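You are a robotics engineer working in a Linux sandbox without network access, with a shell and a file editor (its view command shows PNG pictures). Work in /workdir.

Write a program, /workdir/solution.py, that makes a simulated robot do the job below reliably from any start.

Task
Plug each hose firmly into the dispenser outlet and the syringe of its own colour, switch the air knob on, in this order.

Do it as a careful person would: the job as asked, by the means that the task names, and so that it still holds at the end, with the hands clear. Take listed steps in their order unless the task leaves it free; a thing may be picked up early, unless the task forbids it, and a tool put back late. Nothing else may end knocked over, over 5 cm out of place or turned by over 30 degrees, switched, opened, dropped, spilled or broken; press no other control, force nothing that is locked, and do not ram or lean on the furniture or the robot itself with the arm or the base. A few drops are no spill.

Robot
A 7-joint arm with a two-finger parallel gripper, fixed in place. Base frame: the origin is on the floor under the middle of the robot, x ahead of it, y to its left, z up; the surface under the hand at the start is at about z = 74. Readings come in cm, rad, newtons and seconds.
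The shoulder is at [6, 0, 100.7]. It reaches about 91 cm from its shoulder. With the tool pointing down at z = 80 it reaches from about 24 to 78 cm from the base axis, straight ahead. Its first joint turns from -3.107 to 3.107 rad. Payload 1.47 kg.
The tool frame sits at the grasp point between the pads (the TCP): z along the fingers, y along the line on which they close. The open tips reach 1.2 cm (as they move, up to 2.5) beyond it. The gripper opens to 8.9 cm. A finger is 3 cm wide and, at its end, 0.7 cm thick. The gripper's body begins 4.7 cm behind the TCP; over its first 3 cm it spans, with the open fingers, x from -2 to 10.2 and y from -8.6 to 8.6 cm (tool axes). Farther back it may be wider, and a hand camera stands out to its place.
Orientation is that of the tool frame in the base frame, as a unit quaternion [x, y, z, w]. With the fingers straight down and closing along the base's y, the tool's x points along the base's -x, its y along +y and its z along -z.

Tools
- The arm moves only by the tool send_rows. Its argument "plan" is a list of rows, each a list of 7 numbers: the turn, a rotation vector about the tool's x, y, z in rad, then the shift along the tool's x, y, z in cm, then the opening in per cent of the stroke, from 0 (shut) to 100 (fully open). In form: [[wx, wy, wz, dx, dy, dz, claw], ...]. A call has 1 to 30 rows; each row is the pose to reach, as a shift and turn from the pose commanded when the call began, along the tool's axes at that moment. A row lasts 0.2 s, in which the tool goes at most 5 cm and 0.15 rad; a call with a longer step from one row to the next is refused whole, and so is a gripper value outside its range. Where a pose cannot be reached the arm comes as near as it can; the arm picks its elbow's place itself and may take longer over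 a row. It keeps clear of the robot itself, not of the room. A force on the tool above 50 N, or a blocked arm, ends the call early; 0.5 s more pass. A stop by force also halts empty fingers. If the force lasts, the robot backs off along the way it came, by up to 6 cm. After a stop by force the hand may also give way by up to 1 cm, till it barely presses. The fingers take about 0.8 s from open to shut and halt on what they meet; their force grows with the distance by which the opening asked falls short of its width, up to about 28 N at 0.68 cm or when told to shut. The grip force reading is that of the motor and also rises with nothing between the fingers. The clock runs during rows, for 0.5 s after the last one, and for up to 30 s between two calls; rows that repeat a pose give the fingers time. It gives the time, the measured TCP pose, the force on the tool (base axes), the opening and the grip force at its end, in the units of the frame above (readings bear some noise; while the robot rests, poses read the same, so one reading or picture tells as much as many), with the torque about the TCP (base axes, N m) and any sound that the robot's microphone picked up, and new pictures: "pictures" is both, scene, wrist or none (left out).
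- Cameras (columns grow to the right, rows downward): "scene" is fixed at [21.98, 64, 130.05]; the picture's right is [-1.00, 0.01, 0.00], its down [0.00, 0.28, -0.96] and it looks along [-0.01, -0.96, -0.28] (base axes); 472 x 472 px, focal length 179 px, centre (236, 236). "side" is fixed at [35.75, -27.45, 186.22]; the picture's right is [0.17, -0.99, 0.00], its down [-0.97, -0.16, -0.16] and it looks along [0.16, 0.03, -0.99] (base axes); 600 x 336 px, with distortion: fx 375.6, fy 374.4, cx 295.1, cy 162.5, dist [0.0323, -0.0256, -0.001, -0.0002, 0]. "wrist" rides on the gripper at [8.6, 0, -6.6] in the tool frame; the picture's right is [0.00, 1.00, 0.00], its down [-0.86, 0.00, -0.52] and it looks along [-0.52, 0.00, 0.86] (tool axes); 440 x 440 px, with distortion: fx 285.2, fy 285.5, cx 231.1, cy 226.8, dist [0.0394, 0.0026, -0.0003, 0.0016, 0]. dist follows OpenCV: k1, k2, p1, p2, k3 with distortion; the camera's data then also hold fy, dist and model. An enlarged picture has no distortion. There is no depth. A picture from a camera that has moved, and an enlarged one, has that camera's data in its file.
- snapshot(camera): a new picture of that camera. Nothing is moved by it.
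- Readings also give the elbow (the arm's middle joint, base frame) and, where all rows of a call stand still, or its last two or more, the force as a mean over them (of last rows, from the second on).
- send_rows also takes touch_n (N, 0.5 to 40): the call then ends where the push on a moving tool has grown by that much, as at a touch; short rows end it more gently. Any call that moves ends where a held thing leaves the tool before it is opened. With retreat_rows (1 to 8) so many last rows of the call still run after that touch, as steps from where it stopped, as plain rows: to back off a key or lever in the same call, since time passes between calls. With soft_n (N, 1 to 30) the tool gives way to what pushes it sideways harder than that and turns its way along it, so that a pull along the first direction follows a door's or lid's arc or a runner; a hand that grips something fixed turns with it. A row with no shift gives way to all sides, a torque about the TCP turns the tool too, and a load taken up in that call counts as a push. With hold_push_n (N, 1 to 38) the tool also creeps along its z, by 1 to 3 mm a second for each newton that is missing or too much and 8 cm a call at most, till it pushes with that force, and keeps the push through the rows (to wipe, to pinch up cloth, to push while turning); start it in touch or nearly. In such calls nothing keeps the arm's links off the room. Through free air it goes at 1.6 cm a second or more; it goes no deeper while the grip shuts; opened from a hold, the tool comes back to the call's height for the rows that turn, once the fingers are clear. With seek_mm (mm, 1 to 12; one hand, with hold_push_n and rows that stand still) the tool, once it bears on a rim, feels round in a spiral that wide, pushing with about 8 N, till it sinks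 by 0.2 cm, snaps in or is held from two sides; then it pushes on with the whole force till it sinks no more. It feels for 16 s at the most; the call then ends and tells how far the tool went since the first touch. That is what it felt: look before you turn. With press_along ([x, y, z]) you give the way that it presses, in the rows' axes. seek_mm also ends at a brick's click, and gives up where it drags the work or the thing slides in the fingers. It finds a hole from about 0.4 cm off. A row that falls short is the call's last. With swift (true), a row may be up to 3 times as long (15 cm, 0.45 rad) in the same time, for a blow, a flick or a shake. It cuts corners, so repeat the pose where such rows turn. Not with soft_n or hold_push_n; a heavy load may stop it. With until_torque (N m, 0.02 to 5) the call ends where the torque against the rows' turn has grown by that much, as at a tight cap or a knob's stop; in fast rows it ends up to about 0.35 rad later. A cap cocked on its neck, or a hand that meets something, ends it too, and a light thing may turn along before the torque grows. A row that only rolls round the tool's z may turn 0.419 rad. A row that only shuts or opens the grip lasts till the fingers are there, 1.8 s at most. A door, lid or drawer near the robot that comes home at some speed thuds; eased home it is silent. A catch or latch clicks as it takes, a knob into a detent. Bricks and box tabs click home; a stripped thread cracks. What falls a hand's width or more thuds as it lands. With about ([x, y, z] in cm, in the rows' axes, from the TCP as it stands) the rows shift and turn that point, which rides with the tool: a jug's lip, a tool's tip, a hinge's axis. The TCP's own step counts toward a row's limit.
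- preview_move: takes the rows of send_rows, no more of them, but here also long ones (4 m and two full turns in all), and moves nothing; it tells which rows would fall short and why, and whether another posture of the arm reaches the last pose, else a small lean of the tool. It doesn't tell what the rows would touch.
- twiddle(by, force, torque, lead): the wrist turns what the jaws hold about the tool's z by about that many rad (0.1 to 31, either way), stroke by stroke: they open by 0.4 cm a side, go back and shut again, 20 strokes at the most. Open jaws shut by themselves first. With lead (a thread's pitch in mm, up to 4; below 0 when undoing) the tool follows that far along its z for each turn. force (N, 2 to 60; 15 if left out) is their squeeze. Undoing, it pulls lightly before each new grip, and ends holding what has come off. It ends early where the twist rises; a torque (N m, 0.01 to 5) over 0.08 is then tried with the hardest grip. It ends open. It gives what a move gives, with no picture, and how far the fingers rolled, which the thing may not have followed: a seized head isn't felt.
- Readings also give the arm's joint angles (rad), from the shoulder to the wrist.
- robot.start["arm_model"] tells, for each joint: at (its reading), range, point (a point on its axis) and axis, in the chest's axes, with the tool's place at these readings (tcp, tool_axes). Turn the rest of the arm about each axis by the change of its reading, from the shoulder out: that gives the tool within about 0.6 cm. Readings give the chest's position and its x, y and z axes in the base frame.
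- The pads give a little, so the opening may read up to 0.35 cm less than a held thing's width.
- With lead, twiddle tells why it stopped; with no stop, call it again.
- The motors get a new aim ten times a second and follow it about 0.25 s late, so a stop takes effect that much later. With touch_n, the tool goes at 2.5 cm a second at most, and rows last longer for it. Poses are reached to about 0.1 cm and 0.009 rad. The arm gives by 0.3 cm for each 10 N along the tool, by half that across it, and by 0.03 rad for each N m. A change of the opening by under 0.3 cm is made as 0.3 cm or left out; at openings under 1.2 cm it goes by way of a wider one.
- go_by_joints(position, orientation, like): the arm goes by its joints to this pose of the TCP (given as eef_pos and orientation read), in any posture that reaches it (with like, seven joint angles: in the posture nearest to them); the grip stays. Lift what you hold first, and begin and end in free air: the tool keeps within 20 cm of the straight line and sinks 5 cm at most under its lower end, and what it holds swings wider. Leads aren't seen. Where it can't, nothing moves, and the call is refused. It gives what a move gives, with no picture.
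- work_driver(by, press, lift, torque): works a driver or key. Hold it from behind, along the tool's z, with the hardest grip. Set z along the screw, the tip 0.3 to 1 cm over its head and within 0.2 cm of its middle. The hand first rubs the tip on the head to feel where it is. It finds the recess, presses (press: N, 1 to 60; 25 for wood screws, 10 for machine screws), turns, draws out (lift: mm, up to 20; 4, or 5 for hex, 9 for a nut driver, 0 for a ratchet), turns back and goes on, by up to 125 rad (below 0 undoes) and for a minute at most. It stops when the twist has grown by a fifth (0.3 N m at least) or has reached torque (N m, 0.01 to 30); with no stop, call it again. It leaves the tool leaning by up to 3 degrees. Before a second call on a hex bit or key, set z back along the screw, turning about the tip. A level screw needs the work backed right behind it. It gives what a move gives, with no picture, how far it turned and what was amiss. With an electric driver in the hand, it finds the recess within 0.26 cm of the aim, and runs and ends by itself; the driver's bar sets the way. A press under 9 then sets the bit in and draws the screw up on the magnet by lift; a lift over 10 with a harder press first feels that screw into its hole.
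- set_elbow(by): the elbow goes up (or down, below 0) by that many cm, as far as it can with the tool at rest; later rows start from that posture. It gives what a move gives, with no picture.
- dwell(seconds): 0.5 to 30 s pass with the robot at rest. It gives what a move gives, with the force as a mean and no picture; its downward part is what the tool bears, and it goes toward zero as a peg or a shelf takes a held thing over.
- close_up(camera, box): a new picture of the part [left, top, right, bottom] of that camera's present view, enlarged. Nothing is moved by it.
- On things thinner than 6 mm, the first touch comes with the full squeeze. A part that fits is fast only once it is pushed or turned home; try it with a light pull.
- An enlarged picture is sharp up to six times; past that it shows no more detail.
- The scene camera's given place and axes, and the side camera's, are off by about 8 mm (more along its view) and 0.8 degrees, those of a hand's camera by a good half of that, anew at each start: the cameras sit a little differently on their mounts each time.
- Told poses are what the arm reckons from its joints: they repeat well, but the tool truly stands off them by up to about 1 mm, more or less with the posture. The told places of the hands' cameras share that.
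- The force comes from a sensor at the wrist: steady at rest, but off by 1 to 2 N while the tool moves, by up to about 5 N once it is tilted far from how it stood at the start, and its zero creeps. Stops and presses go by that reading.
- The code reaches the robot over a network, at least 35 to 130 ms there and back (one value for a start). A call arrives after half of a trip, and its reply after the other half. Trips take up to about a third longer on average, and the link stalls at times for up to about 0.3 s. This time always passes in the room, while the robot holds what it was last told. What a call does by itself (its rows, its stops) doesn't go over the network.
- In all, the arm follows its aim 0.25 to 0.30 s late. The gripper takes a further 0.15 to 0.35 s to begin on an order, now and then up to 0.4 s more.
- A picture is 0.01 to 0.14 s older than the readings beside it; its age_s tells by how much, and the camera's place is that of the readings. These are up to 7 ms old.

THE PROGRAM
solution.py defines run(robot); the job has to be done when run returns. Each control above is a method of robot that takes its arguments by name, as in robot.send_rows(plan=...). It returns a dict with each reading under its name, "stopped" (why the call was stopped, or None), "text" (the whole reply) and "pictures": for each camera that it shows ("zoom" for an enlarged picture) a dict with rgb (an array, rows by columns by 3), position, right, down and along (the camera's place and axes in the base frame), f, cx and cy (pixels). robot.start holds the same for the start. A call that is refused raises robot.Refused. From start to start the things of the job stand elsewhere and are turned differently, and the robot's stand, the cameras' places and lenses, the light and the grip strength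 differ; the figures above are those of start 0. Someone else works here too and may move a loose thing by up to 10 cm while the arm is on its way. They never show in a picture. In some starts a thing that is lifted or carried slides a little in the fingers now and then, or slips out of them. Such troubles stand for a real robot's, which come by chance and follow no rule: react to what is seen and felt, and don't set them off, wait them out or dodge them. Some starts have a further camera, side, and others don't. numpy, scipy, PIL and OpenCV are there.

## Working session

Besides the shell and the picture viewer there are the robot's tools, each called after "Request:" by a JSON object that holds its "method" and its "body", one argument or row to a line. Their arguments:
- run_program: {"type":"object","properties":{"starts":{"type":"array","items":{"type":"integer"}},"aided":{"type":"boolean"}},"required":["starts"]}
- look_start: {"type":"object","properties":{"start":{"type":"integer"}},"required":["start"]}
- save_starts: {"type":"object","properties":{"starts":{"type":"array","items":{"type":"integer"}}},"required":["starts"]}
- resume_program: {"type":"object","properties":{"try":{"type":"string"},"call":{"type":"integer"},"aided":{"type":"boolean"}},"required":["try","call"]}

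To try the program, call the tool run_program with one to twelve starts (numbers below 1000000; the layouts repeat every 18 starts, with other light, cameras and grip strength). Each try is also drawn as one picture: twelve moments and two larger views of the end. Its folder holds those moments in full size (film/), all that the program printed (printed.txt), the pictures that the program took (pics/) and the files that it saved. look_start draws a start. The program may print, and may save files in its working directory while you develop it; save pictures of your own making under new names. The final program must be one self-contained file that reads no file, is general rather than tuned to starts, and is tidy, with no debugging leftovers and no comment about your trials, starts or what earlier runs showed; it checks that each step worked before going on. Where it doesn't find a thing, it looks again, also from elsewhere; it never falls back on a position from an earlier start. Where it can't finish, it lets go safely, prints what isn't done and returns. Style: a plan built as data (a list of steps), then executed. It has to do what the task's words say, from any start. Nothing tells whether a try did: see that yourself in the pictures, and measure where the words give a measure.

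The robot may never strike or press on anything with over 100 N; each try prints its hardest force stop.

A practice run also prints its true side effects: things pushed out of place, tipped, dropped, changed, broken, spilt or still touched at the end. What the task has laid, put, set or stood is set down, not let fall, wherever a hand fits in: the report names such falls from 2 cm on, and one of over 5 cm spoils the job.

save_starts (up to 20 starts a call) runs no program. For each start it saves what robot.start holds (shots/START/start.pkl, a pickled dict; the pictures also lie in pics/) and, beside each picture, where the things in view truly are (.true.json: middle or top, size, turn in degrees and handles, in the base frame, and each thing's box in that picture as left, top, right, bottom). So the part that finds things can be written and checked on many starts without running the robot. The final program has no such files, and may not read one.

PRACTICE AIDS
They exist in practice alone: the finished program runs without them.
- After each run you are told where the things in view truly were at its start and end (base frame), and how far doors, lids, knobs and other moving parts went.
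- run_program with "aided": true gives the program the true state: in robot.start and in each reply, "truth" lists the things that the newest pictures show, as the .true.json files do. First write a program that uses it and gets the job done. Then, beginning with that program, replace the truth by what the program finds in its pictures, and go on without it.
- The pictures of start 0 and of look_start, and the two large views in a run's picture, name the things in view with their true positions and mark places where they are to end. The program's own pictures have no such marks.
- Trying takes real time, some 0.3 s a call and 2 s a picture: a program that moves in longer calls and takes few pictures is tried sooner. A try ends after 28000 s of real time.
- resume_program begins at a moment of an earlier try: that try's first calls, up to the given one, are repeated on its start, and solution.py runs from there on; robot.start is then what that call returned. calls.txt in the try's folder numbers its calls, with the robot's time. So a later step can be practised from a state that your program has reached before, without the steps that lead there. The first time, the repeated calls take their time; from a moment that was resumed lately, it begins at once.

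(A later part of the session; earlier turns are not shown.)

View /workdir/m.png

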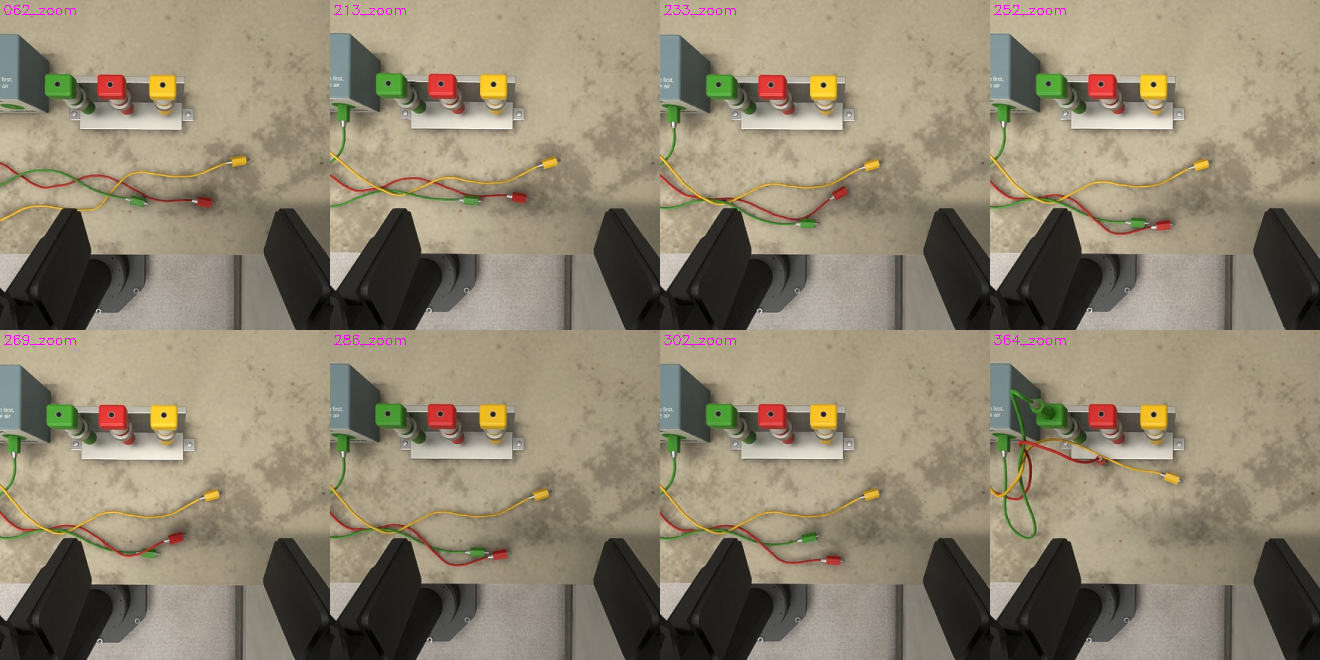

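```bash
cd /workdir && wc -l src/*.py && cat src/a_base.py
```

```text
  320 src/a_base.py
  363 src/b_vision.py
  313 src/c_bench.py
  830 src/d_job.py
 1826 total
"""Plug three hoses between an enamel dispenser and its syringes, then switch the air on.

Lengths are in cm, angles in rad and forces in N. Everything is found with the wrist camera.
"""
import itertools
from contextlib import suppress
from dataclasses import dataclass, replace
from functools import cached_property, lru_cache

import cv2
import numpy as np
from scipy import ndimage
from scipy.optimize import least_squares
from scipy.spatial.transform import Rotation
import pickle, time  # DEV
np.set_printoptions(precision=2, suppress=True, linewidth=200)  # DEV
def note(*a):  # DEV
    with open('log.txt', 'a') as f: print(*a, file=f)  # DEV

DEG = np.pi / 180
UP = np.array([0.0, 0.0, 1.0])
TABLE = 74.0
COLOURS = ('red', 'yellow', 'green')

# A plug is a hexagonal body with a pin in front and a ferrule behind. Its x points to the pin.
BODY = 2.6
CORNER = 0.866
FLAT = 0.75
PIN = 0.95
TIP = BODY / 2 + PIN
HOSE = 0.45


class Failed(Exception):
    """A step cannot be finished."""


class Mishap(Failed):
    """A move went wrong in a way that another attempt may put right."""


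class Short(Mishap):
    """The arm cannot follow a move to its end."""


# ---------------------------------------------------------------------------- geometry

def unit(vector):
    return np.asarray(vector, float) / np.linalg.norm(vector)


def wrap(angle):
    return (angle + np.pi) % (2 * np.pi) - np.pi


def spin(vector):
    return Rotation.from_rotvec(vector).as_matrix()


def spin_of(matrix):
    return Rotation.from_matrix(matrix).as_rotvec()


def towards(heading):
    return np.array([np.cos(heading), np.sin(heading), 0.0])


def heading_of(vector):
    return np.arctan2(vector[1], vector[0])


def attitude(heading, pitch):
    """Hand axes with the camera on the side of heading and the fingers swung that way by pitch."""
    ahead = towards(heading)
    x = np.cos(pitch) * ahead + np.sin(pitch) * UP
    z = np.sin(pitch) * ahead - np.cos(pitch) * UP
    return np.column_stack([x, np.cross(z, x), z])


def aligning(source, target):
    """The least rotation that takes one unit vector to another."""
    axis = np.cross(source, target)
    return spin(axis / (np.linalg.norm(axis) + 1e-12) * np.arccos(np.clip(source @ target, -1, 1)))


@dataclass(frozen=True, eq=False)
class Pose:
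    p: np.ndarray
    R: np.ndarray

    def __call__(self, points):
        return np.asarray(points, float) @ self.R.T + self.p

    def __mul__(self, other):
        return Pose(self(other.p), self.R @ other.R)

    def __sub__(self, shift):
        return Pose(self.p - shift, self.R)

    def __add__(self, shift):
        return Pose(self.p + shift, self.R)

    def local(self, points):
        return (np.asarray(points, float) - self.p) @ self.R

    def inverse(self):
        return Pose(-self.p @ self.R, self.R.T)

    def varied(self, change):
        """Shifted and turned along its own axes."""
        return self * Pose(change[:3], spin(change[3:]))


def prism(back, front, radius):
    angles = np.arange(6) * np.pi / 3
    return np.array([[x, radius * np.cos(a), radius * np.sin(a)] for x in (back, front) for a in angles])


def corners(low, high):
    return np.array(list(itertools.product(*zip(low, high))), float)


def box_surface(low, high, spacing=1.0):
    axes = [np.linspace(a, b, int(np.ceil((b - a) / spacing)) + 1) for a, b in zip(low, high)]
    grid = np.array(list(itertools.product(*axes)))
    return grid[(np.isclose(grid, low) | np.isclose(grid, high)).any(1)]


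PLUG_BODY = prism(-BODY / 2, BODY / 2, CORNER)
PLUG_PIN = prism(BODY / 2, TIP, 0.33)
PLUG_FERRULE = prism(-BODY / 2 - 0.9, -BODY / 2, 0.58)
PLUG_TAIL = prism(-BODY / 2 - 2.0, -BODY / 2 - 0.7, 0.58)


# ---------------------------------------------------------------------------- the arm

STROKE = 8.9
PAD = 1.5


def reach_of_fingers(width):
    """How far the finger tips stand beyond the TCP at this opening."""
    return np.sqrt(5.5 ** 2 - (width / 2 - 0.89) ** 2) - 3.0


@lru_cache(maxsize=None)
def hand_points(width):
    """Points on the outside of the hand, in the tool frame."""
    tip, inner = reach_of_fingers(width), width / 2
    finger = [((-1.5, inner, tip - 1.6), (1.5, inner + 0.75, tip)),
              ((-1.6, inner, tip - 3.8), (1.6, inner + 1.6, tip - 1.6)),
              ((-1.8, inner, tip - 4.8), (1.8, inner + 2.8, tip - 3.8)),
              ((-2.0, inner, -6.0), (2.0, inner + 4.1, tip - 4.8))]
    body = [((-2.2, -5.3, -7.7), (2.2, 5.3, -4.7)), ((-3.8, -5.3, -15), (3.8, 5.3, -7.7)),
            ((6.5, -2.3, -10), (11.6, 2.3, -5.3)), ((3.8, -1.2, -16), (10, 1.2, -10)),
            ((-6.6, -3, -14), (-3.8, 3, -9)), ((-4.2, -4.2, -29), (4.2, 4.2, -15))]
    one = np.vstack([box_surface(*box) for box in finger])
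    return np.vstack([one, one * [1, -1, 1]] + [box_surface(*box, 1.6) for box in body])


class Chain:
    """Kinematics and springiness of the arm."""

    JOINT_GIVE = np.array([1.2, 1.1, 1.1, 1.1, 1.1, 1.9, 1.9]) * 1e-3
    TOOL_GIVE = np.array([1.6, 1.6, 2.8]) * 1e-4
    TOOL_TWIST = 0.026
    CENTRING = np.array([0, 0, 0.2, 0, 0.06, 0, 0.01])
    POST = np.array([-10.5, 17.0])      # the robot's own camera post

    def __init__(self, start):
        model = start['arm_model']
        chest = Pose(np.array(start['chest position']), np.array(start['chest axes']).T)
        self.rest = np.array(model['at'])
        self.limits = np.array(model['range']) + [0.04, -0.04]
        self.points = chest(model['point'])
        self.axes = np.array([unit(axis) for axis in model['axis']]) @ chest.R.T
        self.tool = Pose(chest(model['tcp']), spin(spin_of(chest.R @ np.array(model['tool_axes']).T)))
        self.shoulder = self.points[0]

    def forward(self, joints):
        """The tool's pose, and the point and axis of each joint."""
        link, points, axes = Pose(np.zeros(3), np.eye(3)), [], []
        for turn, point, axis in zip(spin(self.axes * (joints - self.rest)[:, None]), self.points, self.axes):
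            points.append(link(point))
            axes.append(link.R @ axis)
            link = link * Pose(point - turn @ point, turn)
        return link * self.tool, np.array(points), np.array(axes)

    def jacobian(self, joints, length):
        tool, points, axes = self.forward(joints)
        return tool, np.vstack([np.cross(axes, tool.p - points).T / length, axes.T])

    def off_post(self, joints):
        """The room between the arm and the post."""
        if joints[0] < 1.2:
            return np.inf
        tool, points, _ = self.forward(joints)
        links = np.linspace(points[[1, 3, 5]], [points[3], points[5], tool.p], 8).reshape(-1, 3)
        return np.linalg.norm(links[:, :2] - self.POST, axis=1).min() - 10.5

    def solve(self, pose, seed, centring=5):
        """Joint angles near seed that reach pose, or None."""
        joints = np.array(seed, float)
        for step in range(centring + 25):
            tool, jacobian = self.jacobian(joints, 30)
            error = np.r_[(pose.p - tool.p) / 30, spin_of(pose.R @ tool.R.T)]
            if step >= centring and np.linalg.norm(error) < 2e-3:
                return joints
            inverse = jacobian.T @ np.linalg.inv(jacobian @ jacobian.T + 1e-3 * np.eye(6))
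            change = inverse @ error
            if step < centring:
                urge = self.CENTRING * joints
                urge[0] += 0.1 * max(0.0, 6 - self.off_post(joints))
                change -= (np.eye(7) - inverse @ jacobian) @ urge
            joints = np.clip(joints + change * min(1, 0.3 / (np.abs(change).max() + 1e-9)), *self.limits.T)
        return None

    def bearing(self, point):
        return heading_of(point - self.shoulder)

    def heading(self, pose):
        """Where the camera's side of the hand points, unwrapped the way the wrist has to turn."""
        bearing = self.bearing(pose.p)
        return bearing + wrap(heading_of(pose.R[:, 1]) + np.pi / 2 - bearing)

    def posture(self, pose):
        """The elbow-up joint angles that reach pose, or None."""
        bearing = self.bearing(pose.p)
        roll = np.clip(bearing - self.heading(pose), -2.9, 2.9)
        return self.solve(pose, [bearing, 0, 0, 1.7, 0, 1.4, roll], centring=30)

    def line(self, start, end, pace, turn):
        """Poses on the straight way from start to end, at most pace and turn apart."""
        first, last = self.heading(start), self.heading(end)
        upright = spin(-first * UP) @ start.R
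        tilt = spin_of(spin(-last * UP) @ end.R @ upright.T)
        steps = max(np.linalg.norm(end.p - start.p) / pace, np.linalg.norm(np.abs(tilt) + abs(last - first) * UP) / turn)
        shares = np.linspace(0, 1, int(steps) + 2)[1:]
        return [Pose(start.p + s * (end.p - start.p), spin((first + s * (last - first)) * UP) @ spin(s * tilt) @ upright)
                for s in shares]

    def compliance(self, joints):
        """Shift (m) and turn of the tool for each N and N m on it, in base axes."""
        tool, jacobian = self.jacobian(joints, 100)
        give = (jacobian * self.JOINT_GIVE) @ jacobian.T
        give[:3, :3] += tool.R @ np.diag(self.TOOL_GIVE) @ tool.R.T
        give[3:, 3:] += self.TOOL_TWIST * np.eye(3)
        return give


class Arm:
    """Moves the robot and keeps its latest readings."""

    def __init__(self, robot):
        self.robot = robot
        self.chain = Chain(robot.start)
        self.opening = 100.0
        self.sounds = ''
        self.read(robot.start)

    def read(self, reply):
        self.pose = Pose(np.array(reply['eef_pos']), Rotation.from_quat(reply['orientation']).as_matrix())
        self.joints = np.array(reply['joint angles'])
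        self.width = reply['gripper_width']
        self.force = np.array(reply.get('mean force', reply['wrist_force']))
        self.stopped = reply.get('stopped')
        self.sounds += ' '.join(line for line in reply['text'].splitlines() if line.startswith('heard'))
        self.clock = reply['clock']; self.reply = reply  # DEV
        if self.stopped or 'heard' in reply['text']: note('   !', self.clock, self.stopped, [l for l in reply['text'].splitlines() if l.startswith('heard')])  # DEV

    def send(self, poses, **options):
        rows = [[*spin_of(self.pose.R.T @ pose.R), *self.pose.local(pose.p), self.opening] for pose in poses]
        try:
            self.read(self.robot.send_rows(plan=np.array(rows).tolist(), pictures='none', **options))
        except self.robot.Refused as refusal:
            raise Mishap(f'a move was refused: {refusal}') from refusal

    def slide(self, *route, pace=3.0, turn=0.11, **options):
        """Go along straight lines through the poses of route; a stop on the way ends the move."""
        poses = [self.pose]
        for pose in route:
            poses += self.chain.line(poses[-1], pose, pace, turn)
        poses = poses[1:] + poses[-1:]
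        for first in range(0, len(poses), 30):
            self.send(poses[first:first + 30], **options)
            if self.stopped:
                return

    def move(self, *route, **options):
        """Like slide, but the hand has to arrive."""
        self.slide(*route, **options)
        if self.stopped:
            raise Mishap(f'the move was stopped: {self.stopped}')
        if np.linalg.norm(self.pose.p - route[-1].p) > 1.2:
            raise Short('the arm fell short')

    def swing(self, pose, joints):
        """Go to pose by the joints. False, with nothing moved, where the robot finds no way."""
        try:
            self.read(self.robot.go_by_joints(position=pose.p.tolist(), like=joints.tolist(),
                                              orientation=Rotation.from_matrix(pose.R).as_quat().tolist()))
        except self.robot.Refused:
            note('   refused', repr(__import__('sys').exc_info()[1]), pose.p, joints, self.joints)  # DEV
            return False
        if self.stopped:
            raise Mishap(f'the move was stopped: {self.stopped}')
        return True

    def nudge(self, shift=(0, 0, 0), turn=(0, 0, 0)):
        """Change the commanded pose a little, then stand still to feel the force."""
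        steps = int(max(np.linalg.norm(shift) / 0.6, np.linalg.norm(turn) / 0.05)) + 1
        poses = [Pose(self.pose.p + np.multiply(shift, s), spin(np.multiply(turn, s)) @ self.pose.R)
                 for s in np.linspace(0, 1, steps + 1)[1:]]
        self.send(poses + poses[-1:] * 2)

    def open_to(self, width):
        opening = 100 * width / STROKE
        if opening != self.opening:
            self.opening = opening
            self.send([self.pose])
```

```bash
cd /workdir && cat src/b_vision.py
```

```text
# ---------------------------------------------------------------------------- seeing

STRENGTH = {'red': 0.25, 'yellow': 0.28, 'green': 0.15, 'blue': 0.2}


def camera_pose(picture):
    axes = np.column_stack([picture['right'], picture['down'], picture['along']])
    return Pose(np.array(picture['position'], float), spin(spin_of(axes)))


class View:
    """One picture without distortion, and the camera that took it."""

    def __init__(self, picture, mount, gain):
        self.image = cv2.GaussianBlur(np.asarray(picture['rgb'], np.float32), (0, 0), 0.7) * np.float32(gain)
        self.focal = picture['f']
        self.centre = np.array([picture['cx'], picture['cy']]) - 0.5
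        self.told = camera_pose(picture)
        self.camera = self.told.varied(mount)
        self.hidden = np.zeros(self.image.shape[:2], bool)

    def project(self, points):
        local = self.camera.local(points)
        return self.focal * local[..., :2] / np.maximum(local[..., 2:], 0.5) + self.centre

    def rays(self, pixels):
        flat = (np.asarray(pixels, float) - self.centre) / self.focal
        rays = np.concatenate([flat, np.ones_like(flat[..., :1])], -1) @ self.camera.R.T
        return rays / np.linalg.norm(rays, axis=-1, keepdims=True)

    def on_level(self, pixels, height):
        rays = self.rays(pixels)
        return self.camera.p + rays * (height - self.camera.p[2]) / np.minimum(rays[..., 2:], -1e-3)

    def scale(self, point):
        """Pixels per cm at point."""
        return self.focal / max(self.camera.local(point)[2], 0.5)

    def sample(self, image, points, outside=0):
        pixels = self.project(points).reshape(-1, 2)
        return ndimage.map_coordinates(np.float32(image), pixels.T[::-1], order=1, cval=outside)

    def outline(self, points):
        """The mask of the convex hull of points."""
        mask = np.zeros(self.hidden.shape, np.uint8)
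        cv2.fillConvexPoly(mask, cv2.convexHull(np.int32(np.round(self.project(points)))), 1)
        return mask > 0

    @cached_property
    def chroma(self):
        red, green, blue = np.moveaxis(self.image, 2, 0)
        off_yellow = 2 * np.maximum(0, 0.6 * red - green) + 3 * np.maximum(0, green - red)
        return {'red': red - np.maximum(green, blue) - np.abs(green - blue),
                'yellow': np.minimum(red, green) - blue - off_yellow,
                'green': green - np.maximum(red, blue),
                'blue': blue - red}

    @cached_property
    def strength(self):
        return {colour: chroma / (self.image.max(2) + 12) for colour, chroma in self.chroma.items()}

    def mask(self, colour):
        return (self.strength[colour] > STRENGTH[colour]) & ~self.hidden

    @cached_property
    def clutter(self):
        return np.any([self.mask(colour) for colour in COLOURS], axis=0)

    @cached_property
    def table_scale(self):
        return self.scale(self.on_level(np.array(self.hidden.shape) / 2, TABLE + FLAT))

    def bridged(self, colour):
        """The mask of that colour, carried on under the hoses that cross it."""
        mask = self.mask(colour)
        closed = cv2.morphologyEx(np.uint8(mask), cv2.MORPH_CLOSE, disc(0.55 * self.table_scale)) > 0
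        return mask | closed & ndimage.binary_dilation(self.clutter & ~mask, iterations=3)

    def fill_glare(self, colour, width):
        """Carry that colour across washed-out stripes of that many pixels."""
        self.strength[colour] = ndimage.grey_closing(self.strength[colour] * ~self.hidden, size=(1, int(width) | 1))

    def thick(self, mask, scale=None):
        """What in mask is thicker than a hose, on the table or at that scale."""
        return cv2.morphologyEx(np.uint8(mask), cv2.MORPH_OPEN, disc(0.42 * (scale or self.table_scale))) > 0

    def hide_hose(self, colour, point):
        """Blank out the hose of that colour round a plug at point."""
        mask, scale = self.mask(colour), self.scale(point)
        self.hidden |= cv2.dilate(np.uint8(mask), disc(2)) > cv2.dilate(np.uint8(self.thick(mask, scale)), disc(0.6 * scale))


class Eye:
    """The wrist camera."""

    def __init__(self, arm):
        picture = arm.robot.start['pictures']['wrist']
        self.arm = arm
        self.seat = arm.pose.inverse() * camera_pose(picture)
        self.lens = View(picture, np.zeros(6), np.ones(3))
        self.mount = np.zeros(6)
        self.gain = np.ones(3)

    def aimed(self, target, distance, axes, above=0.0):
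        """The hand's pose that shows target at that distance, and that angle above the middle."""
        sight = self.seat([0, -distance * np.sin(above), distance * np.cos(above)])
        return Pose(target - axes @ sight, axes)

    def hand_in(self, view):
        """Where the hand stood when view was taken."""
        return view.told * self.seat.inverse()

    def look(self, points=None, margin=3.0):
        """A picture of points with that margin round them, or of the whole view."""
        size = min(self.lens.hidden.shape)
        middle, half = np.full(2, size / 2), size // 2 - 1
        if points is not None:
            self.lens.camera = (self.arm.pose * self.seat).varied(self.mount)
            pixels = self.lens.project(points).reshape(-1, 2)
            spread = np.ptp(pixels, axis=0).max() / 2 + margin * self.lens.scale(np.reshape(points, (-1, 3)).mean(0))
            half = int(np.clip(spread, size / 12, half))
            middle = np.clip((pixels.min(0) + pixels.max(0)) / 2, half, size - half)
        left, top = int(middle[0] - half), int(middle[1] - half)
        reply = self.arm.robot.close_up(camera='wrist', box=[left, top, left + 2 * half, top + 2 * half])
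        self.truth = reply.get('truth')  # DEV
        return View(reply['pictures']['zoom'], self.mount, self.gain)

    def balance(self, view):
        """Set the colour gains so that the table in view comes out grey."""
        table = np.median(view.image[:len(view.image) * 6 // 10].reshape(-1, 3), axis=0)
        self.gain = self.gain * table.mean() / table
        view.image *= np.float32(table.mean() / table)


def disc(radius):
    radius = max(1, int(round(radius)))
    return cv2.getStructuringElement(cv2.MORPH_ELLIPSE, (2 * radius + 1, 2 * radius + 1))


def blobs(mask, least):
    """The pixels (column, row) of each patch of mask that has that many."""
    labels, _ = ndimage.label(mask)
    groups = ndimage.value_indices(labels, ignore_value=0).values()
    return [np.column_stack([columns, rows]) for rows, columns in groups if len(rows) >= least]


def find_holes(view, colour):
    """Middles of the uncoloured spots that lie within that colour, the largest first."""
    chroma, found = view.chroma[colour], []
    vivid = view.mask(colour) & (chroma > 0.55 * ndimage.grey_closing(chroma, size=int(view.focal / 25) | 1))
    for pixels in blobs(ndimage.binary_fill_holes(vivid) & ~vivid, 3):
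        (left, top), (right, bottom) = np.maximum(pixels.min(0) - 6, 0), pixels.max(0) + 7
        patch = chroma[top:bottom, left:right]
        core = np.zeros(patch.shape, bool)
        core[pixels[:, 1] - top, pixels[:, 0] - left] = True
        near = ndimage.binary_dilation(core, iterations=2)
        around = ndimage.binary_dilation(near, iterations=2) & ~near
        weight = np.clip(1.6 - 2 * patch / max(np.median(patch[around]), 1), 0, 1) * near
        if vivid[top:bottom, left:right][around].mean() > 0.85 and weight.sum() > 2:
            row, column = ndimage.center_of_mass(weight)
            found.append((weight.sum(), np.array([column + left, row + top])))
    return [middle for _, middle in sorted(found, key=lambda hole: -hole[0])]


def find_knobs(view):
    """Outlines of dark round things that stand on something blue, the largest first."""
    scale = view.focal / max(view.camera.p[2] - TABLE - 10, 10)
    brightness, found = view.image.max(2), []
    for top in blobs(view.mask('blue'), 25 * scale ** 2):
        face = np.zeros(brightness.shape, np.uint8)
        cv2.fillConvexPoly(face, cv2.convexHull(np.int32(top)), 1)
        dark = face * (brightness < 0.62 * np.median(brightness[top[:, 1], top[:, 0]])) * ~view.mask('blue')
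        dark = cv2.morphologyEx(cv2.morphologyEx(dark, cv2.MORPH_CLOSE, disc(0.25 * scale)), cv2.MORPH_OPEN, disc(0.4 * scale))
        for pixels in blobs(dark, 2.5 * scale ** 2):
            middle, sides, _ = cv2.minAreaRect(np.float32(pixels))
            if max(sides) < min(1.5 * min(sides), 5 * scale):
                found.append((np.array(middle), max(sides) / 2))
    return sorted(found, key=lambda knob: -knob[1])


def crossing(sightings):
    """The point nearest to the rays of (view, pixel) pairs, and by how much they miss it."""
    origins = np.array([view.camera.p for view, _ in sightings])
    across = np.array([np.eye(3) - np.outer(*[view.rays(pixel)] * 2) for view, pixel in sightings])
    point = np.linalg.lstsq(across.sum(0), np.einsum('nij,nj->i', across, origins), rcond=None)[0]
    return point, np.linalg.norm(np.einsum('nij,nj->ni', across, point - origins), axis=1).max()


def triangulate(sightings):
    """All points above the table on which two sightings from different places agree, best first."""
    found = []
    for pair in itertools.combinations(sightings, 2):
        if np.linalg.norm(pair[0][0].camera.p - pair[1][0].camera.p) > 7:
            point, miss = crossing(pair)
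            if miss < 0.9 and TABLE + 2 < point[2] < TABLE + 25:
                found.append((miss, point))
    return [point for _, point in sorted(found, key=lambda pair: pair[0])]


def row_of_three(candidates):
    """One point of each colour such that the three stand in a level row, or None."""
    for points in itertools.product(*[candidates[colour][:8] for colour in COLOURS]):
        points = np.array(points)
        extents = np.linalg.svd(points - points.mean(0), compute_uv=False)
        gaps = np.linalg.norm(points - np.roll(points, 1, axis=0), axis=1)
        if np.ptp(points[:, 2]) < 2.0 and extents[1] < 1.3 and gaps.min() > 3 and gaps.max() < 25:
            return dict(zip(COLOURS, points))
    return None


def adjust(sightings, points):
    """Fit the camera's mount and two level rows of points to (view, index, pixel) sightings.

    The misses of one view share an offset, for the hand truly stands a little off its told pose.
    """
    same = np.array([[one is other for one, *_ in sightings] for other, *_ in sightings], float)
    share = same.sum(1, keepdims=True)
    doubt = np.array([[0.02 if view.scale(points[index]) < 12 else 0.01] for view, index, _ in sightings])

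    def residuals(values):
        for view in {view for view, *_ in sightings}:
            view.camera = view.told.varied(values[:6])
        places = values[6:].reshape(-1, 3)
        misses = np.array([(view.project(places[i]) - pixel) / view.scale(places[i]) for view, i, pixel in sightings])
        offsets = same @ misses / share
        return np.r_[((misses - offsets) / doubt).ravel(), (offsets / np.sqrt(share)).ravel() / 0.05,
                     np.diff(places[:, 2].reshape(2, -1)).ravel() / 0.01, values[:3] / 0.4, values[3:6] / 0.008]

    values = least_squares(residuals, np.r_[np.zeros(6), np.ravel(points)], loss='soft_l1', f_scale=2).x
    return values[:6], values[6:].reshape(-1, 3)


def depth_inside(view, points, pixels):
    """How many pixels each pixel lies within the picture of the hull of points."""
    shown = view.project(points)
    hull = shown[cv2.convexHull(np.float32(shown), returnPoints=False)[:, 0]]
    edges = np.roll(hull, -1, axis=0) - hull
    normals = np.column_stack([-edges[:, 1], edges[:, 0]]) / (np.linalg.norm(edges, axis=1, keepdims=True) + 1e-9)
    return (pixels @ normals.T - (hull * normals).sum(1)).min(1)


def fit_plug(view, colour, guess, spread):
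    """Fit a plug's body to the colour in view. Gives its pose and how well the two overlap (0 to 1).

    spread is the doubt in guess along and about its axes.
    """
    scale = view.scale(guess.p)
    coloured = np.clip(view.strength[colour] / STRENGTH[colour] - 0.5, 0, 1)
    covers = [PLUG_PIN, PLUG_TAIL] + [PLUG_FERRULE] * bool(guess.local(view.camera.p)[0] < -BODY)
    stride = max(1, int(scale / 40))
    unknown = view.hidden | ndimage.binary_dilation(view.clutter & ~view.mask(colour), iterations=2)
    grid = np.argwhere(~unknown[::stride, ::stride])[:, ::-1] * stride
    grid = grid[np.linalg.norm(grid - view.project(guess.p), axis=1) < 3.5 * scale]
    change, blur = np.zeros(6), 2.0
    for band, slack in ((1.0, 0.12), (0.5, 0.05), (0.25, 0.02), (0.12, 0.015)):
        pose = guess.varied(change)
        telling = np.all([depth_inside(view, pose(cover), grid) < 0 for cover in covers], axis=0)
        pixels = grid[telling & (np.abs(depth_inside(view, pose(PLUG_BODY), grid)) < max(band * scale, 3))]
        if len(pixels) < 20:
            return pose, 0.0
        seen = coloured[pixels[:, 1], pixels[:, 0]]
        weight = 2 * np.sqrt(blur / scale) * stride / (scale * max(slack, 0.4 / scale))

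        def residuals(values):
            depth = depth_inside(view, guess.varied(values)(PLUG_BODY), pixels) / blur
            return np.r_[weight * (np.clip(0.5 + depth, 0, 1) - seen) * np.sqrt(1 + np.abs(depth)), values / spread]

        change = least_squares(residuals, change, x_scale=np.minimum(spread, 0.1), max_nfev=15, ftol=1e-4).x
    pose = guess.varied(change)
    depth = depth_inside(view, pose(PLUG_BODY), grid[telling])
    seen = coloured[grid[telling, 1], grid[telling, 0]] > 0.5
    return pose, (seen & (depth > 0)).sum() / max(1, ((depth > 0) | seen & (depth > -0.4 * scale)).sum())


def lying(centre, heading, tilt=0.0):
    """The pose of a plug on the table: flat, or nose down by tilt."""
    height = max(FLAT * np.cos(tilt) + BODY / 2 * np.sin(tilt), 0.25 * np.cos(tilt) + TIP * np.sin(tilt))
    return Pose(np.r_[centre[:2], TABLE + height], spin(heading * UP) @ spin([0, tilt, 0]))


def tilt_of(plug):
    return -np.arcsin(plug.R[2, 0])


def fit_resting(views, colour, plug):
    """How plug rests in these close views, for a hanging hose may lift its tail. The last view places it."""
    options = []
    for tilt in np.arange(0, 41, 2) * DEG:
        guess = lying(plug.p, heading_of(plug.R[:, 0]), tilt)
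        fits = [fit_plug(view, colour, guess, np.array([0.5, 0.5, 0.02, 0.1, 0.002, 0.3])) for view in views]
        match, pose = np.mean([match for _, match in fits]), fits[-1][0]
        options.append((match - 0.015 * (tilt > 0), lying(pose.p, heading_of(pose.R[:, 0]), tilt)))
        if options[0][0] > 0.98:
            break
    note('   resting', round(options[0][0], 3), [(round(o[0], 3), round(tilt_of(o[1]) / DEG)) for o in [max(options, key=lambda o: o[0])]])  # DEV
    return max(options, key=lambda option: option[0])[1]


@lru_cache(maxsize=12)
def find_plugs(view, colour):
    """Poses of the plugs of that colour that lie on the table in view."""
    mask, found = view.mask(colour), []
    behind = np.array([[-x, y, -0.2] for x in np.arange(2.4, 3.5, 0.1) for y in np.arange(-0.6, 0.7, 0.1)])
    for pixels in blobs(view.thick(view.bridged(colour)), 1.2 * view.table_scale ** 2):
        points = view.on_level(pixels, TABLE + FLAT)
        length = np.linalg.svd(points - points.mean(0), full_matrices=False)[2][0]
        guess = max((lying(points.mean(0), heading_of(side * length)) for side in (1, -1)),
                    key=lambda pose: view.sample(mask, pose(behind)).mean())
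        pose, match = fit_plug(view, colour, guess, np.array([1, 1, 0.06, 0.1, 0.04, 0.5]))
        hose = view.sample(mask, pose(behind)).mean(), view.sample(mask, pose(behind * [-1, 1, 1])).mean()
        note('    blob', colour, pose.p, round(heading_of(pose.R[:, 0]) / DEG), 'overlap', round(match, 2), np.array(hose))  # DEV
        if match > 0.78 and max(hose) > 0.06 and abs(pose.p[2] - TABLE - FLAT) < 1.5:
            found.append(pose if hose[0] >= hose[1] else pose.varied(np.r_[np.zeros(5), np.pi]))
    return found


def find_hose(view, colour):
    """(point, heading) along the lone stretches of that colour's hose on the table."""
    mask, found = view.mask(colour), []
    for pixels in blobs(view.bridged(colour), 20):
        points = view.on_level(pixels[mask[pixels[:, 1], pixels[:, 0]]], TABLE + HOSE / 2)
        if len(points) < 20 or np.ptp(points, axis=0).max() < 8:
            continue
        for index in np.unique(np.round(points[:, :2] / 1.2), axis=0, return_index=True)[1]:
            near = points[np.linalg.norm(points - points[index], axis=1) < 1.3]
            if len(near) >= 12:
                _, extents, axes = np.linalg.svd(near - near.mean(0), full_matrices=False)
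                extents = extents / np.sqrt(len(near))
                if extents[0] > 0.55 and extents[1] < 0.21:
                    found.append((near.mean(0), heading_of(axes[0])))
    return found


def find_meetings(view, one, other):
    """Points on the table where the hoses of two colours touch or cross."""
    near = [ndimage.binary_dilation(view.mask(colour), disc(0.45 * view.table_scale)) for colour in (one, other)]
    return view.on_level(np.argwhere(near[0] & near[1])[:, ::-1], TABLE + HOSE)


def find_crossings(view, under, over):
    """Points on the table where the hose of one colour is cut in two by the other."""
    beside = ndimage.binary_dilation(view.mask(over), disc(0.3 * view.table_scale))
    hose = view.mask(under) & ~ndimage.binary_dilation(view.thick(view.mask(under)), disc(0.4 * view.table_scale))
    pieces = [pixels[beside[pixels[:, 1], pixels[:, 0]]] for pixels in blobs(hose, 0.3 * view.table_scale ** 2)]
    ends, found = [view.on_level(pixels, TABLE + HOSE) for pixels in pieces if len(pixels)], []
    for one, other in itertools.combinations(ends, 2):
        gaps = np.linalg.norm(one[:, None] - other, axis=2)
        if gaps.min() < 4:
            found.append(one[gaps.min(1).argmin()])
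    return found


def carve(views, colour, points):
    """Which of the points have that colour in all views that show them, and in two at least."""
    votes = []
    for view in views:
        reach = disc(0.3 * view.scale(points.mean(0)))
        vote = np.where(view.clutter | (view.image.max(2) < 45), 0, -len(views))
        vote[ndimage.binary_dilation(view.mask(colour), reach)] = 1
        votes.append(view.sample(vote, points))
    return np.sum(votes, axis=0) > 1.5
```

```bash
cd /workdir && cat src/c_bench.py
```

```text
# ---------------------------------------------------------------------------- the bench

@dataclass(frozen=True)
class Style:
    """How the hand stands for one kind of socket. Headings count from the way into the outlets."""
    heading: float          # of the hand at the socket
    pick_pitches: tuple     # of the hand as it takes the plug, the best first
    pitch: float            # of the hand at the socket, after the best pick
    lead: float             # how far the fingers' front corner is ahead of the plug's middle
    shoulder_pitch: float   # of the hand as it pushes a plug from behind
    rest_heading: float     # the handiest way for the plug to lie


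STYLES = {'outlet': Style(0.0, (12 * DEG,), 12 * DEG, 0.9, 45 * DEG, 80 * DEG),
          'syringe': Style(-170 * DEG, (52 * DEG, 43 * DEG, 34 * DEG), -38 * DEG, 1.3, -38 * DEG, -80 * DEG)}


@dataclass(eq=False)
class Socket:
    kind: str
    colour: str
    hole: np.ndarray
    state: str = 'empty'    # then 'started' with a plug part way in, then 'home'

    @property
    def plugged(self):
        return self.state != 'empty'

    def __str__(self):
        return f'{self.colour} {self.kind}'


class Bench:
    """The dispenser, the syringes and what else the arm must keep clear of.

    Its frame stands under the knob: x leads into the outlets, y to the left, z is the height.
    """

    DISPENSER = [((-4.6, -11.6, 0), (5.5, 7.6, TABLE + 8.6)), ((-1.6, -13.8, 0), (1.6, 9.8, TABLE + 0.7)),
                 ((-1.6, -1.6, 0), (1.6, 1.6, TABLE + 11.3))]
    ON = -45 * DEG
    SILL_AND_WALL = [((-200, -200, 98.5), (-21, -45.5, 104)), ((-200, -200, 0), (200, -65, 300))]

    def __init__(self, knob, syringes, shoulder):
        self.knob, self.shoulder = knob, shoulder
        self.sockets = [Socket('syringe', colour, hole) for colour, hole in syringes.items()]
        self.settle()

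    def settle(self):
        """Work out the frame and the obstacles from where the holes now are."""
        rows = [np.array([socket.hole for socket in self.of(kind)]) for kind in STYLES if self.of(kind)]
        along = np.linalg.svd(np.vstack([row - row.mean(0) for row in rows])[:, :2])[2][0]
        inward = np.array([-along[1], along[0], 0])
        self.heading = heading_of(inward * np.sign(inward @ (self.knob - self.shoulder)))
        self.frame = Pose(self.knob * [1, 1, 0], spin(self.heading * UP))
        caps = self.frame.local([socket.hole for socket in self.of('syringe')])
        low, high = caps.min(0) * [1, 1, 0], caps.max(0) * [1, 1, 0]
        self.rack = [(low + [-3.6, -2.8, 0], high + [3.2, 3.5, TABLE + 0.45]),
                     (low + [-1.0, -5.0, 0], high + [1.6, 5.6, TABLE + 0.7]),
                     (low + [1.5, -2.8, 0], high + [2.7, 3.5, TABLE + 9.6])]
        self.columns = [(cap * [1, 1, 0] - [1.4, 1.7, 0], cap + [1.4, 1.7, 0]) for cap in caps]
        self.front = min(low[0], self.DISPENSER[0][0][0])

    def of(self, kind):
        return [socket for socket in self.sockets if socket.kind == kind]

    def ranked(self, kind):
        """The sockets of that kind, from the one nearest to the other kind outwards."""
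        middle = np.mean([socket.hole for socket in self.sockets], axis=0)
        return sorted(self.of(kind), key=lambda socket: np.linalg.norm(socket.hole - middle))

    def partner(self, socket):
        return next(other for other in self.sockets if other.colour == socket.colour and other is not socket)

    def way_in(self, socket):
        return -UP if socket.kind == 'syringe' else self.frame.R[:, 0]

    def attitude(self, heading, pitch):
        return attitude(self.heading + heading, pitch)

    def seated(self, socket):
        """The pose of a plug that is home in socket."""
        way = self.way_in(socket)
        return Pose(socket.hole - BODY / 2 * way, np.column_stack([way, self.frame.R[:, 1], np.cross(way, self.frame.R[:, 1])]))

    def plug_boxes(self):
        ends = [self.frame.local([socket.hole, socket.hole - 4.5 * self.way_in(socket)])
                for socket in self.sockets if socket.plugged]
        return [(end.min(0) - CORNER, end.max(0) + CORNER) for end in ends]

    def boxes(self):
        return self.DISPENSER + self.rack + self.columns + self.plug_boxes()

    def gap(self, points, boxes):
        """The least distance from points to boxes, below zero inside one."""
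        boxes = np.array(boxes, float)
        local = self.frame.local(points)[:, None]
        beyond = np.maximum(boxes[:, 0] - local, local - boxes[:, 1])
        return (np.linalg.norm(np.maximum(beyond, 0), axis=2) + np.minimum(beyond.max(2), 0)).min()

    def hide(self, view):
        """Blank out the coloured parts of the dispenser and the syringes in view, with their plugs."""
        shapes = [self.frame(corners(np.add(low, [-0.5, -0.5, TABLE + 2.2]), np.add(high, 0.5))) for low, high in self.columns]
        shapes += [self.frame(corners(low - 0.3, high + 0.3)) for low, high in self.plug_boxes()]
        shapes += [socket.hole + corners((-0.2, -2.1, -2.1), (0.2, 2.1, 2.1)) @ self.frame.R.T for socket in self.of('outlet')]
        for shape in shapes:
            view.hidden |= view.outline(shape)
        return view


class Canopy:
    """How high the hoses of those colours hang over each spot in front of the station, as views show it."""

    CELL = 0.6

    def __init__(self, bench, views=(), colours=()):
        self.frame = Pose(bench.frame([bench.front - 24, -46, TABLE + 3]), bench.frame.R)
        self.top = np.zeros((40, 100))
        cells = self.frame(np.moveaxis(np.indices((40, 100, 40)), 0, -1) * self.CELL)
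        for colour in colours:
            labels, _ = ndimage.label(carve(views, colour, cells.reshape(-1, 3)).reshape(40, 100, 40), np.ones((3, 3, 3)))
            hung = (labels > 0) & (np.bincount(labels.ravel())[labels] >= 15)
            self.top = np.maximum(self.top, (hung * cells[..., 2]).max(2))
        self.top = ndimage.grey_dilation(self.top, footprint=disc(2))

    def covers(self, points):
        cells = self.frame.local(points)[:, :2] / self.CELL
        return (ndimage.map_coordinates(self.top, cells.T, order=0) > points[:, 2] - 0.5).any()


@dataclass(frozen=True)
class Grip:
    """A grip on something that lies on the table. The fingers' lowest edge comes down over spot."""
    spot: np.ndarray
    heading: float
    pitch: float
    thickness: float = 2 * CORNER
    opening: float = 2.7
    height: float = 0.1

    def pose(self):
        axes = attitude(self.heading, self.pitch)
        lowest = axes @ [-PAD * np.sign(self.pitch), 0, reach_of_fingers(self.thickness)]
        return Pose(np.r_[self.spot[:2], TABLE + self.height] - lowest, axes)

    def resembles(self, other):
        return (np.linalg.norm(self.spot - other.spot) < 1.0 and abs(wrap(self.heading - other.heading)) < 10 * DEG
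                and abs(self.pitch - other.pitch) < 3 * DEG and abs(self.height - other.height) < 0.3)

    def footprint(self, skip):
        """Points on the table that the fingers come down on or sweep over, but for skip next to the thing."""
        tip = reach_of_fingers(self.opening)
        edge = self.pose()([[x, 0, z] for x in np.linspace(-PAD, PAD, 13) for z in np.linspace(tip - 2, tip, 9)])
        along = (edge[edge[:, 2] < TABLE + self.height + 0.7] - self.spot) @ towards(self.heading)
        across = np.arange(self.thickness / 2 + skip, self.opening / 2 + 0.85, 0.12)
        points = [[x, y, 0] for x in np.arange(along.min(), along.max(), 0.15) for y in (*across, *-across)]
        return Pose(np.r_[self.spot[:2], TABLE + HOSE / 2], spin(self.heading * UP))(points)


class Tangle:
    """What lies in the fingers' way round a plug of that colour, as one view shows it."""

    def __init__(self, view, colour, plug):
        self.view = view
        self.others = view.clutter & ~view.mask(colour)
        self.all = view.clutter & ~view.outline(plug(PLUG_BODY * 1.15))
        self.plugs = np.any([view.thick(view.mask(each)) for each in COLOURS], axis=0) & self.all
        for other in itertools.chain(*[find_plugs(view, each) for each in COLOURS if each != colour]):
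            self.plugs |= view.outline(other(PLUG_PIN)) | view.outline(other(PLUG_FERRULE))

    def share(self, mask, points):
        return self.view.sample(mask, points, outside=1).mean()

    def spares(self, grip):
        """Whether the fingers miss the other plugs and, unless they stay above them, the hoses."""
        hoses = [] if grip.height > HOSE else [(self.all, 0.2), (self.others, -0.04)]
        return all(self.share(mask, grip.footprint(skip)) < 0.012 for mask, skip in [(self.plugs, 0.2), *hoses])


def plug_grip(plug, style, pitch):
    """A grip with which a plug goes into a socket of that style. The pitch counts from the plug's own."""
    front = np.array([style.lead, 0, Grip.height - FLAT + 2 * PAD * np.sin(pitch)])
    lowest = min(plug([front, front - 2 * PAD * attitude(0, pitch)[:, 0]]), key=lambda corner: corner[2])
    return Grip(lowest, heading_of(plug.R[:, 0]), pitch - tilt_of(plug), height=lowest[2] - TABLE)


def spare_grips(plug):
    """Grips on a plug that serve to shift it, the handiest first."""
    heading, grips = heading_of(plug.R[:, 0]), []
    for flip, pitch, ahead, skew in itertools.product((0, np.pi), np.array([0, -15, 12, 25, 40, 52, 56]) * DEG,
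                                                      (0.0, 0.7, -0.7, 1.25), np.array([0, 15, -15]) * DEG):
        grip = Grip(plug.p + ahead * towards(heading), heading + flip + skew, pitch)
        cost = abs(pitch) + abs(ahead) + flip / 4 + 6 * abs(skew)
        grips.append((cost, grip))
        if abs(pitch) < 30 * DEG and not skew:
            grips.append((3 + cost + 3 * abs(pitch), replace(grip, height=HOSE + 0.06)))
    return [grip for _, grip in sorted(grips, key=lambda pair: pair[0])]


def hose_grips(hose, end):
    """Grips on the stretches of a hose, those near the point end and upright first."""
    grips = [Grip(point, along + flip, pitch, HOSE, 1.8) for point, along in hose for flip in (0, np.pi)
             for pitch in np.array([0, -15, 12, 25, 40]) * DEG if np.linalg.norm(point - end) > 3]
    return sorted(grips, key=lambda grip: np.linalg.norm(grip.spot - end) + 4 * abs(grip.pitch))


class Pilot:
    """Takes the hand about the bench without touching anything."""

    HIGH = TABLE + 25
    FOLDED = 2.7    # the elbow angle beyond which the arm is in its own way when it swings

    def __init__(self, arm, bench):
        self.arm, self.bench, self.chain = arm, bench, arm.chain
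        self.canopy = Canopy(bench)

    def clearance(self, pose, width, joints=None, held=None):
        """The room round the hand, the plug that it holds and, given the joints, the forearm."""
        hand = pose(hand_points(round(width, 1)))
        points = hand if held is None else np.vstack([hand, (pose * held)(np.vstack([PLUG_BODY, PLUG_PIN]))])
        bulk = hand[hand_points(round(width, 1))[:, 2] < -4.5]
        room = min(self.bench.gap(points, self.bench.boxes()), self.bench.gap(hand, self.bench.SILL_AND_WALL) - 1.5,
                   bulk[:, 2].min() - TABLE - 1.4)
        if joints is not None:
            elbow, wrist = self.chain.forward(joints)[1][[3, 5]]
            links = np.vstack([np.linspace(elbow, wrist, 8), np.linspace(wrist, pose([0, 0, -25]), 3)])
            room = min(room, self.bench.gap(links, self.bench.SILL_AND_WALL) - 7, self.chain.off_post(joints))
        return room

    def passable(self, route, width, margin, held=None):
        """Whether the arm can follow the straight lines through route, with that much room or as much as at its ends."""
        joints = self.chain.posture(route[0])
        ends = [(pose.p, self.clearance(pose, width, held=held)) for pose in (route[0], route[-1])]
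        for start, end in zip(route, route[1:]):
            for pose in self.chain.line(start, end, 2.0, 0.15):
                joints = None if joints is None else self.chain.solve(pose, joints, centring=2)
                needed = min(margin, *[room - 0.15 + 0.1 * np.linalg.norm(pose.p - point) for point, room in ends])
                if joints is None or self.clearance(pose, width, joints, held) < needed:
                    return False
        return True

    def snags(self, route, width, depth=30.0):
        """Whether the hand, back to that depth, comes under or against a hanging hose on the way through route."""
        hand = hand_points(width)[hand_points(width)[:, 2] > -depth]
        poses = itertools.chain(route[:1], *[self.chain.line(*leg, 1.5, 0.15) for leg in zip(route, route[1:])])
        return self.canopy.top.any() and any(self.canopy.covers(pose(hand)) for pose in poses)

    def admits(self, pose, width, margin):
        if self.clearance(pose, width) < margin or abs(self.chain.heading(pose) - self.chain.bearing(pose.p)) > 172 * DEG:
            return False
        joints = self.chain.posture(pose)
        return joints is not None and self.clearance(pose, width, joints) >= margin

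    def hub(self):
        return Pose(self.bench.frame([-19, -10, self.HIGH + 5]), self.bench.attitude(0, 10 * DEG))

    def exits(self, pose, width):
        """Poses in the open, above pose or towards the hub, from which the arm may swing."""
        raised = pose + max(0.0, self.HIGH - pose.p[2]) * UP
        inward = (self.hub().p - raised.p) * [1, 1, 0]
        for share, sink in ((0, 0), (0.3, 0), (0.6, 0), (0.3, 6), (1, 0), (0, -6), (0.6, 9), (1, 9)):
            candidate = raised + share * inward - sink * UP * (pose.p[2] < self.HIGH - sink)
            for _ in range(4):
                if not self.admits(candidate, width, 2.0):
                    break
                if self.chain.posture(candidate)[3] < self.FOLDED:
                    if self.passable([pose, candidate], width, 1.5):
                        yield candidate
                    break
                candidate += 3 * towards(self.chain.bearing(candidate.p)) + 1.5 * UP

    def reaches(self, pose, width):
        return next(self.exits(pose, width), None) is not None

    def swings_clear(self, start, end, width):
        path = [(self.chain.forward(joints)[0], joints) for joints in np.linspace(start, end, 14)]
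        floor = min(path[0][0].p[2], path[-1][0].p[2], self.HIGH) - 4
        return all(pose.p[2] > floor and self.clearance(pose, width, joints) > 1.5 for pose, joints in path)

    def swing_to(self, pose):
        """Swing to a pose in the open, directly or by way of the hub. False where the robot finds no way."""
        arm, posture = self.arm, self.chain.posture(pose)
        if self.swings_clear(arm.joints, posture, arm.width) and arm.swing(pose, posture):
            return True
        note('   via hub')  # DEV
        if not arm.swing(self.hub(), self.chain.posture(self.hub())):
            arm.move(self.hub())
        return arm.swing(pose, posture)

    def leave(self):
        """Take the hand up into the open, by the first exit that the arm can get to."""
        arm = self.arm
        for pose in itertools.chain(self.exits(arm.pose, arm.width), [arm.pose + 6 * UP]):
            with suppress(Short):
                if np.linalg.norm(pose.p - arm.pose.p) > 1.5:
                    arm.move(pose, pace=4.0)
                return
            note('   exit short', self.bench.frame.local(pose.p), self.bench.frame.local(arm.pose.p), arm.joints)  # DEV
        raise Mishap('the hand cannot get into the open')

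    def go(self, goal):
        """Take the empty hand to goal, over the top of everything."""
        arm, width = self.arm, self.arm.width
        if np.linalg.norm(goal.p - arm.pose.p) < 0.3 and np.linalg.norm(spin_of(goal.R @ arm.pose.R.T)) < 0.02:
            return
        self.leave()
        entry = next((entry for entry in self.exits(goal, width) if self.swing_to(entry)), None)
        if entry is None:
            raise Mishap('there is no free way to that place')
        if np.linalg.norm(goal.p - entry.p) > 0.1:
            arm.move(goal, pace=4.0)
```

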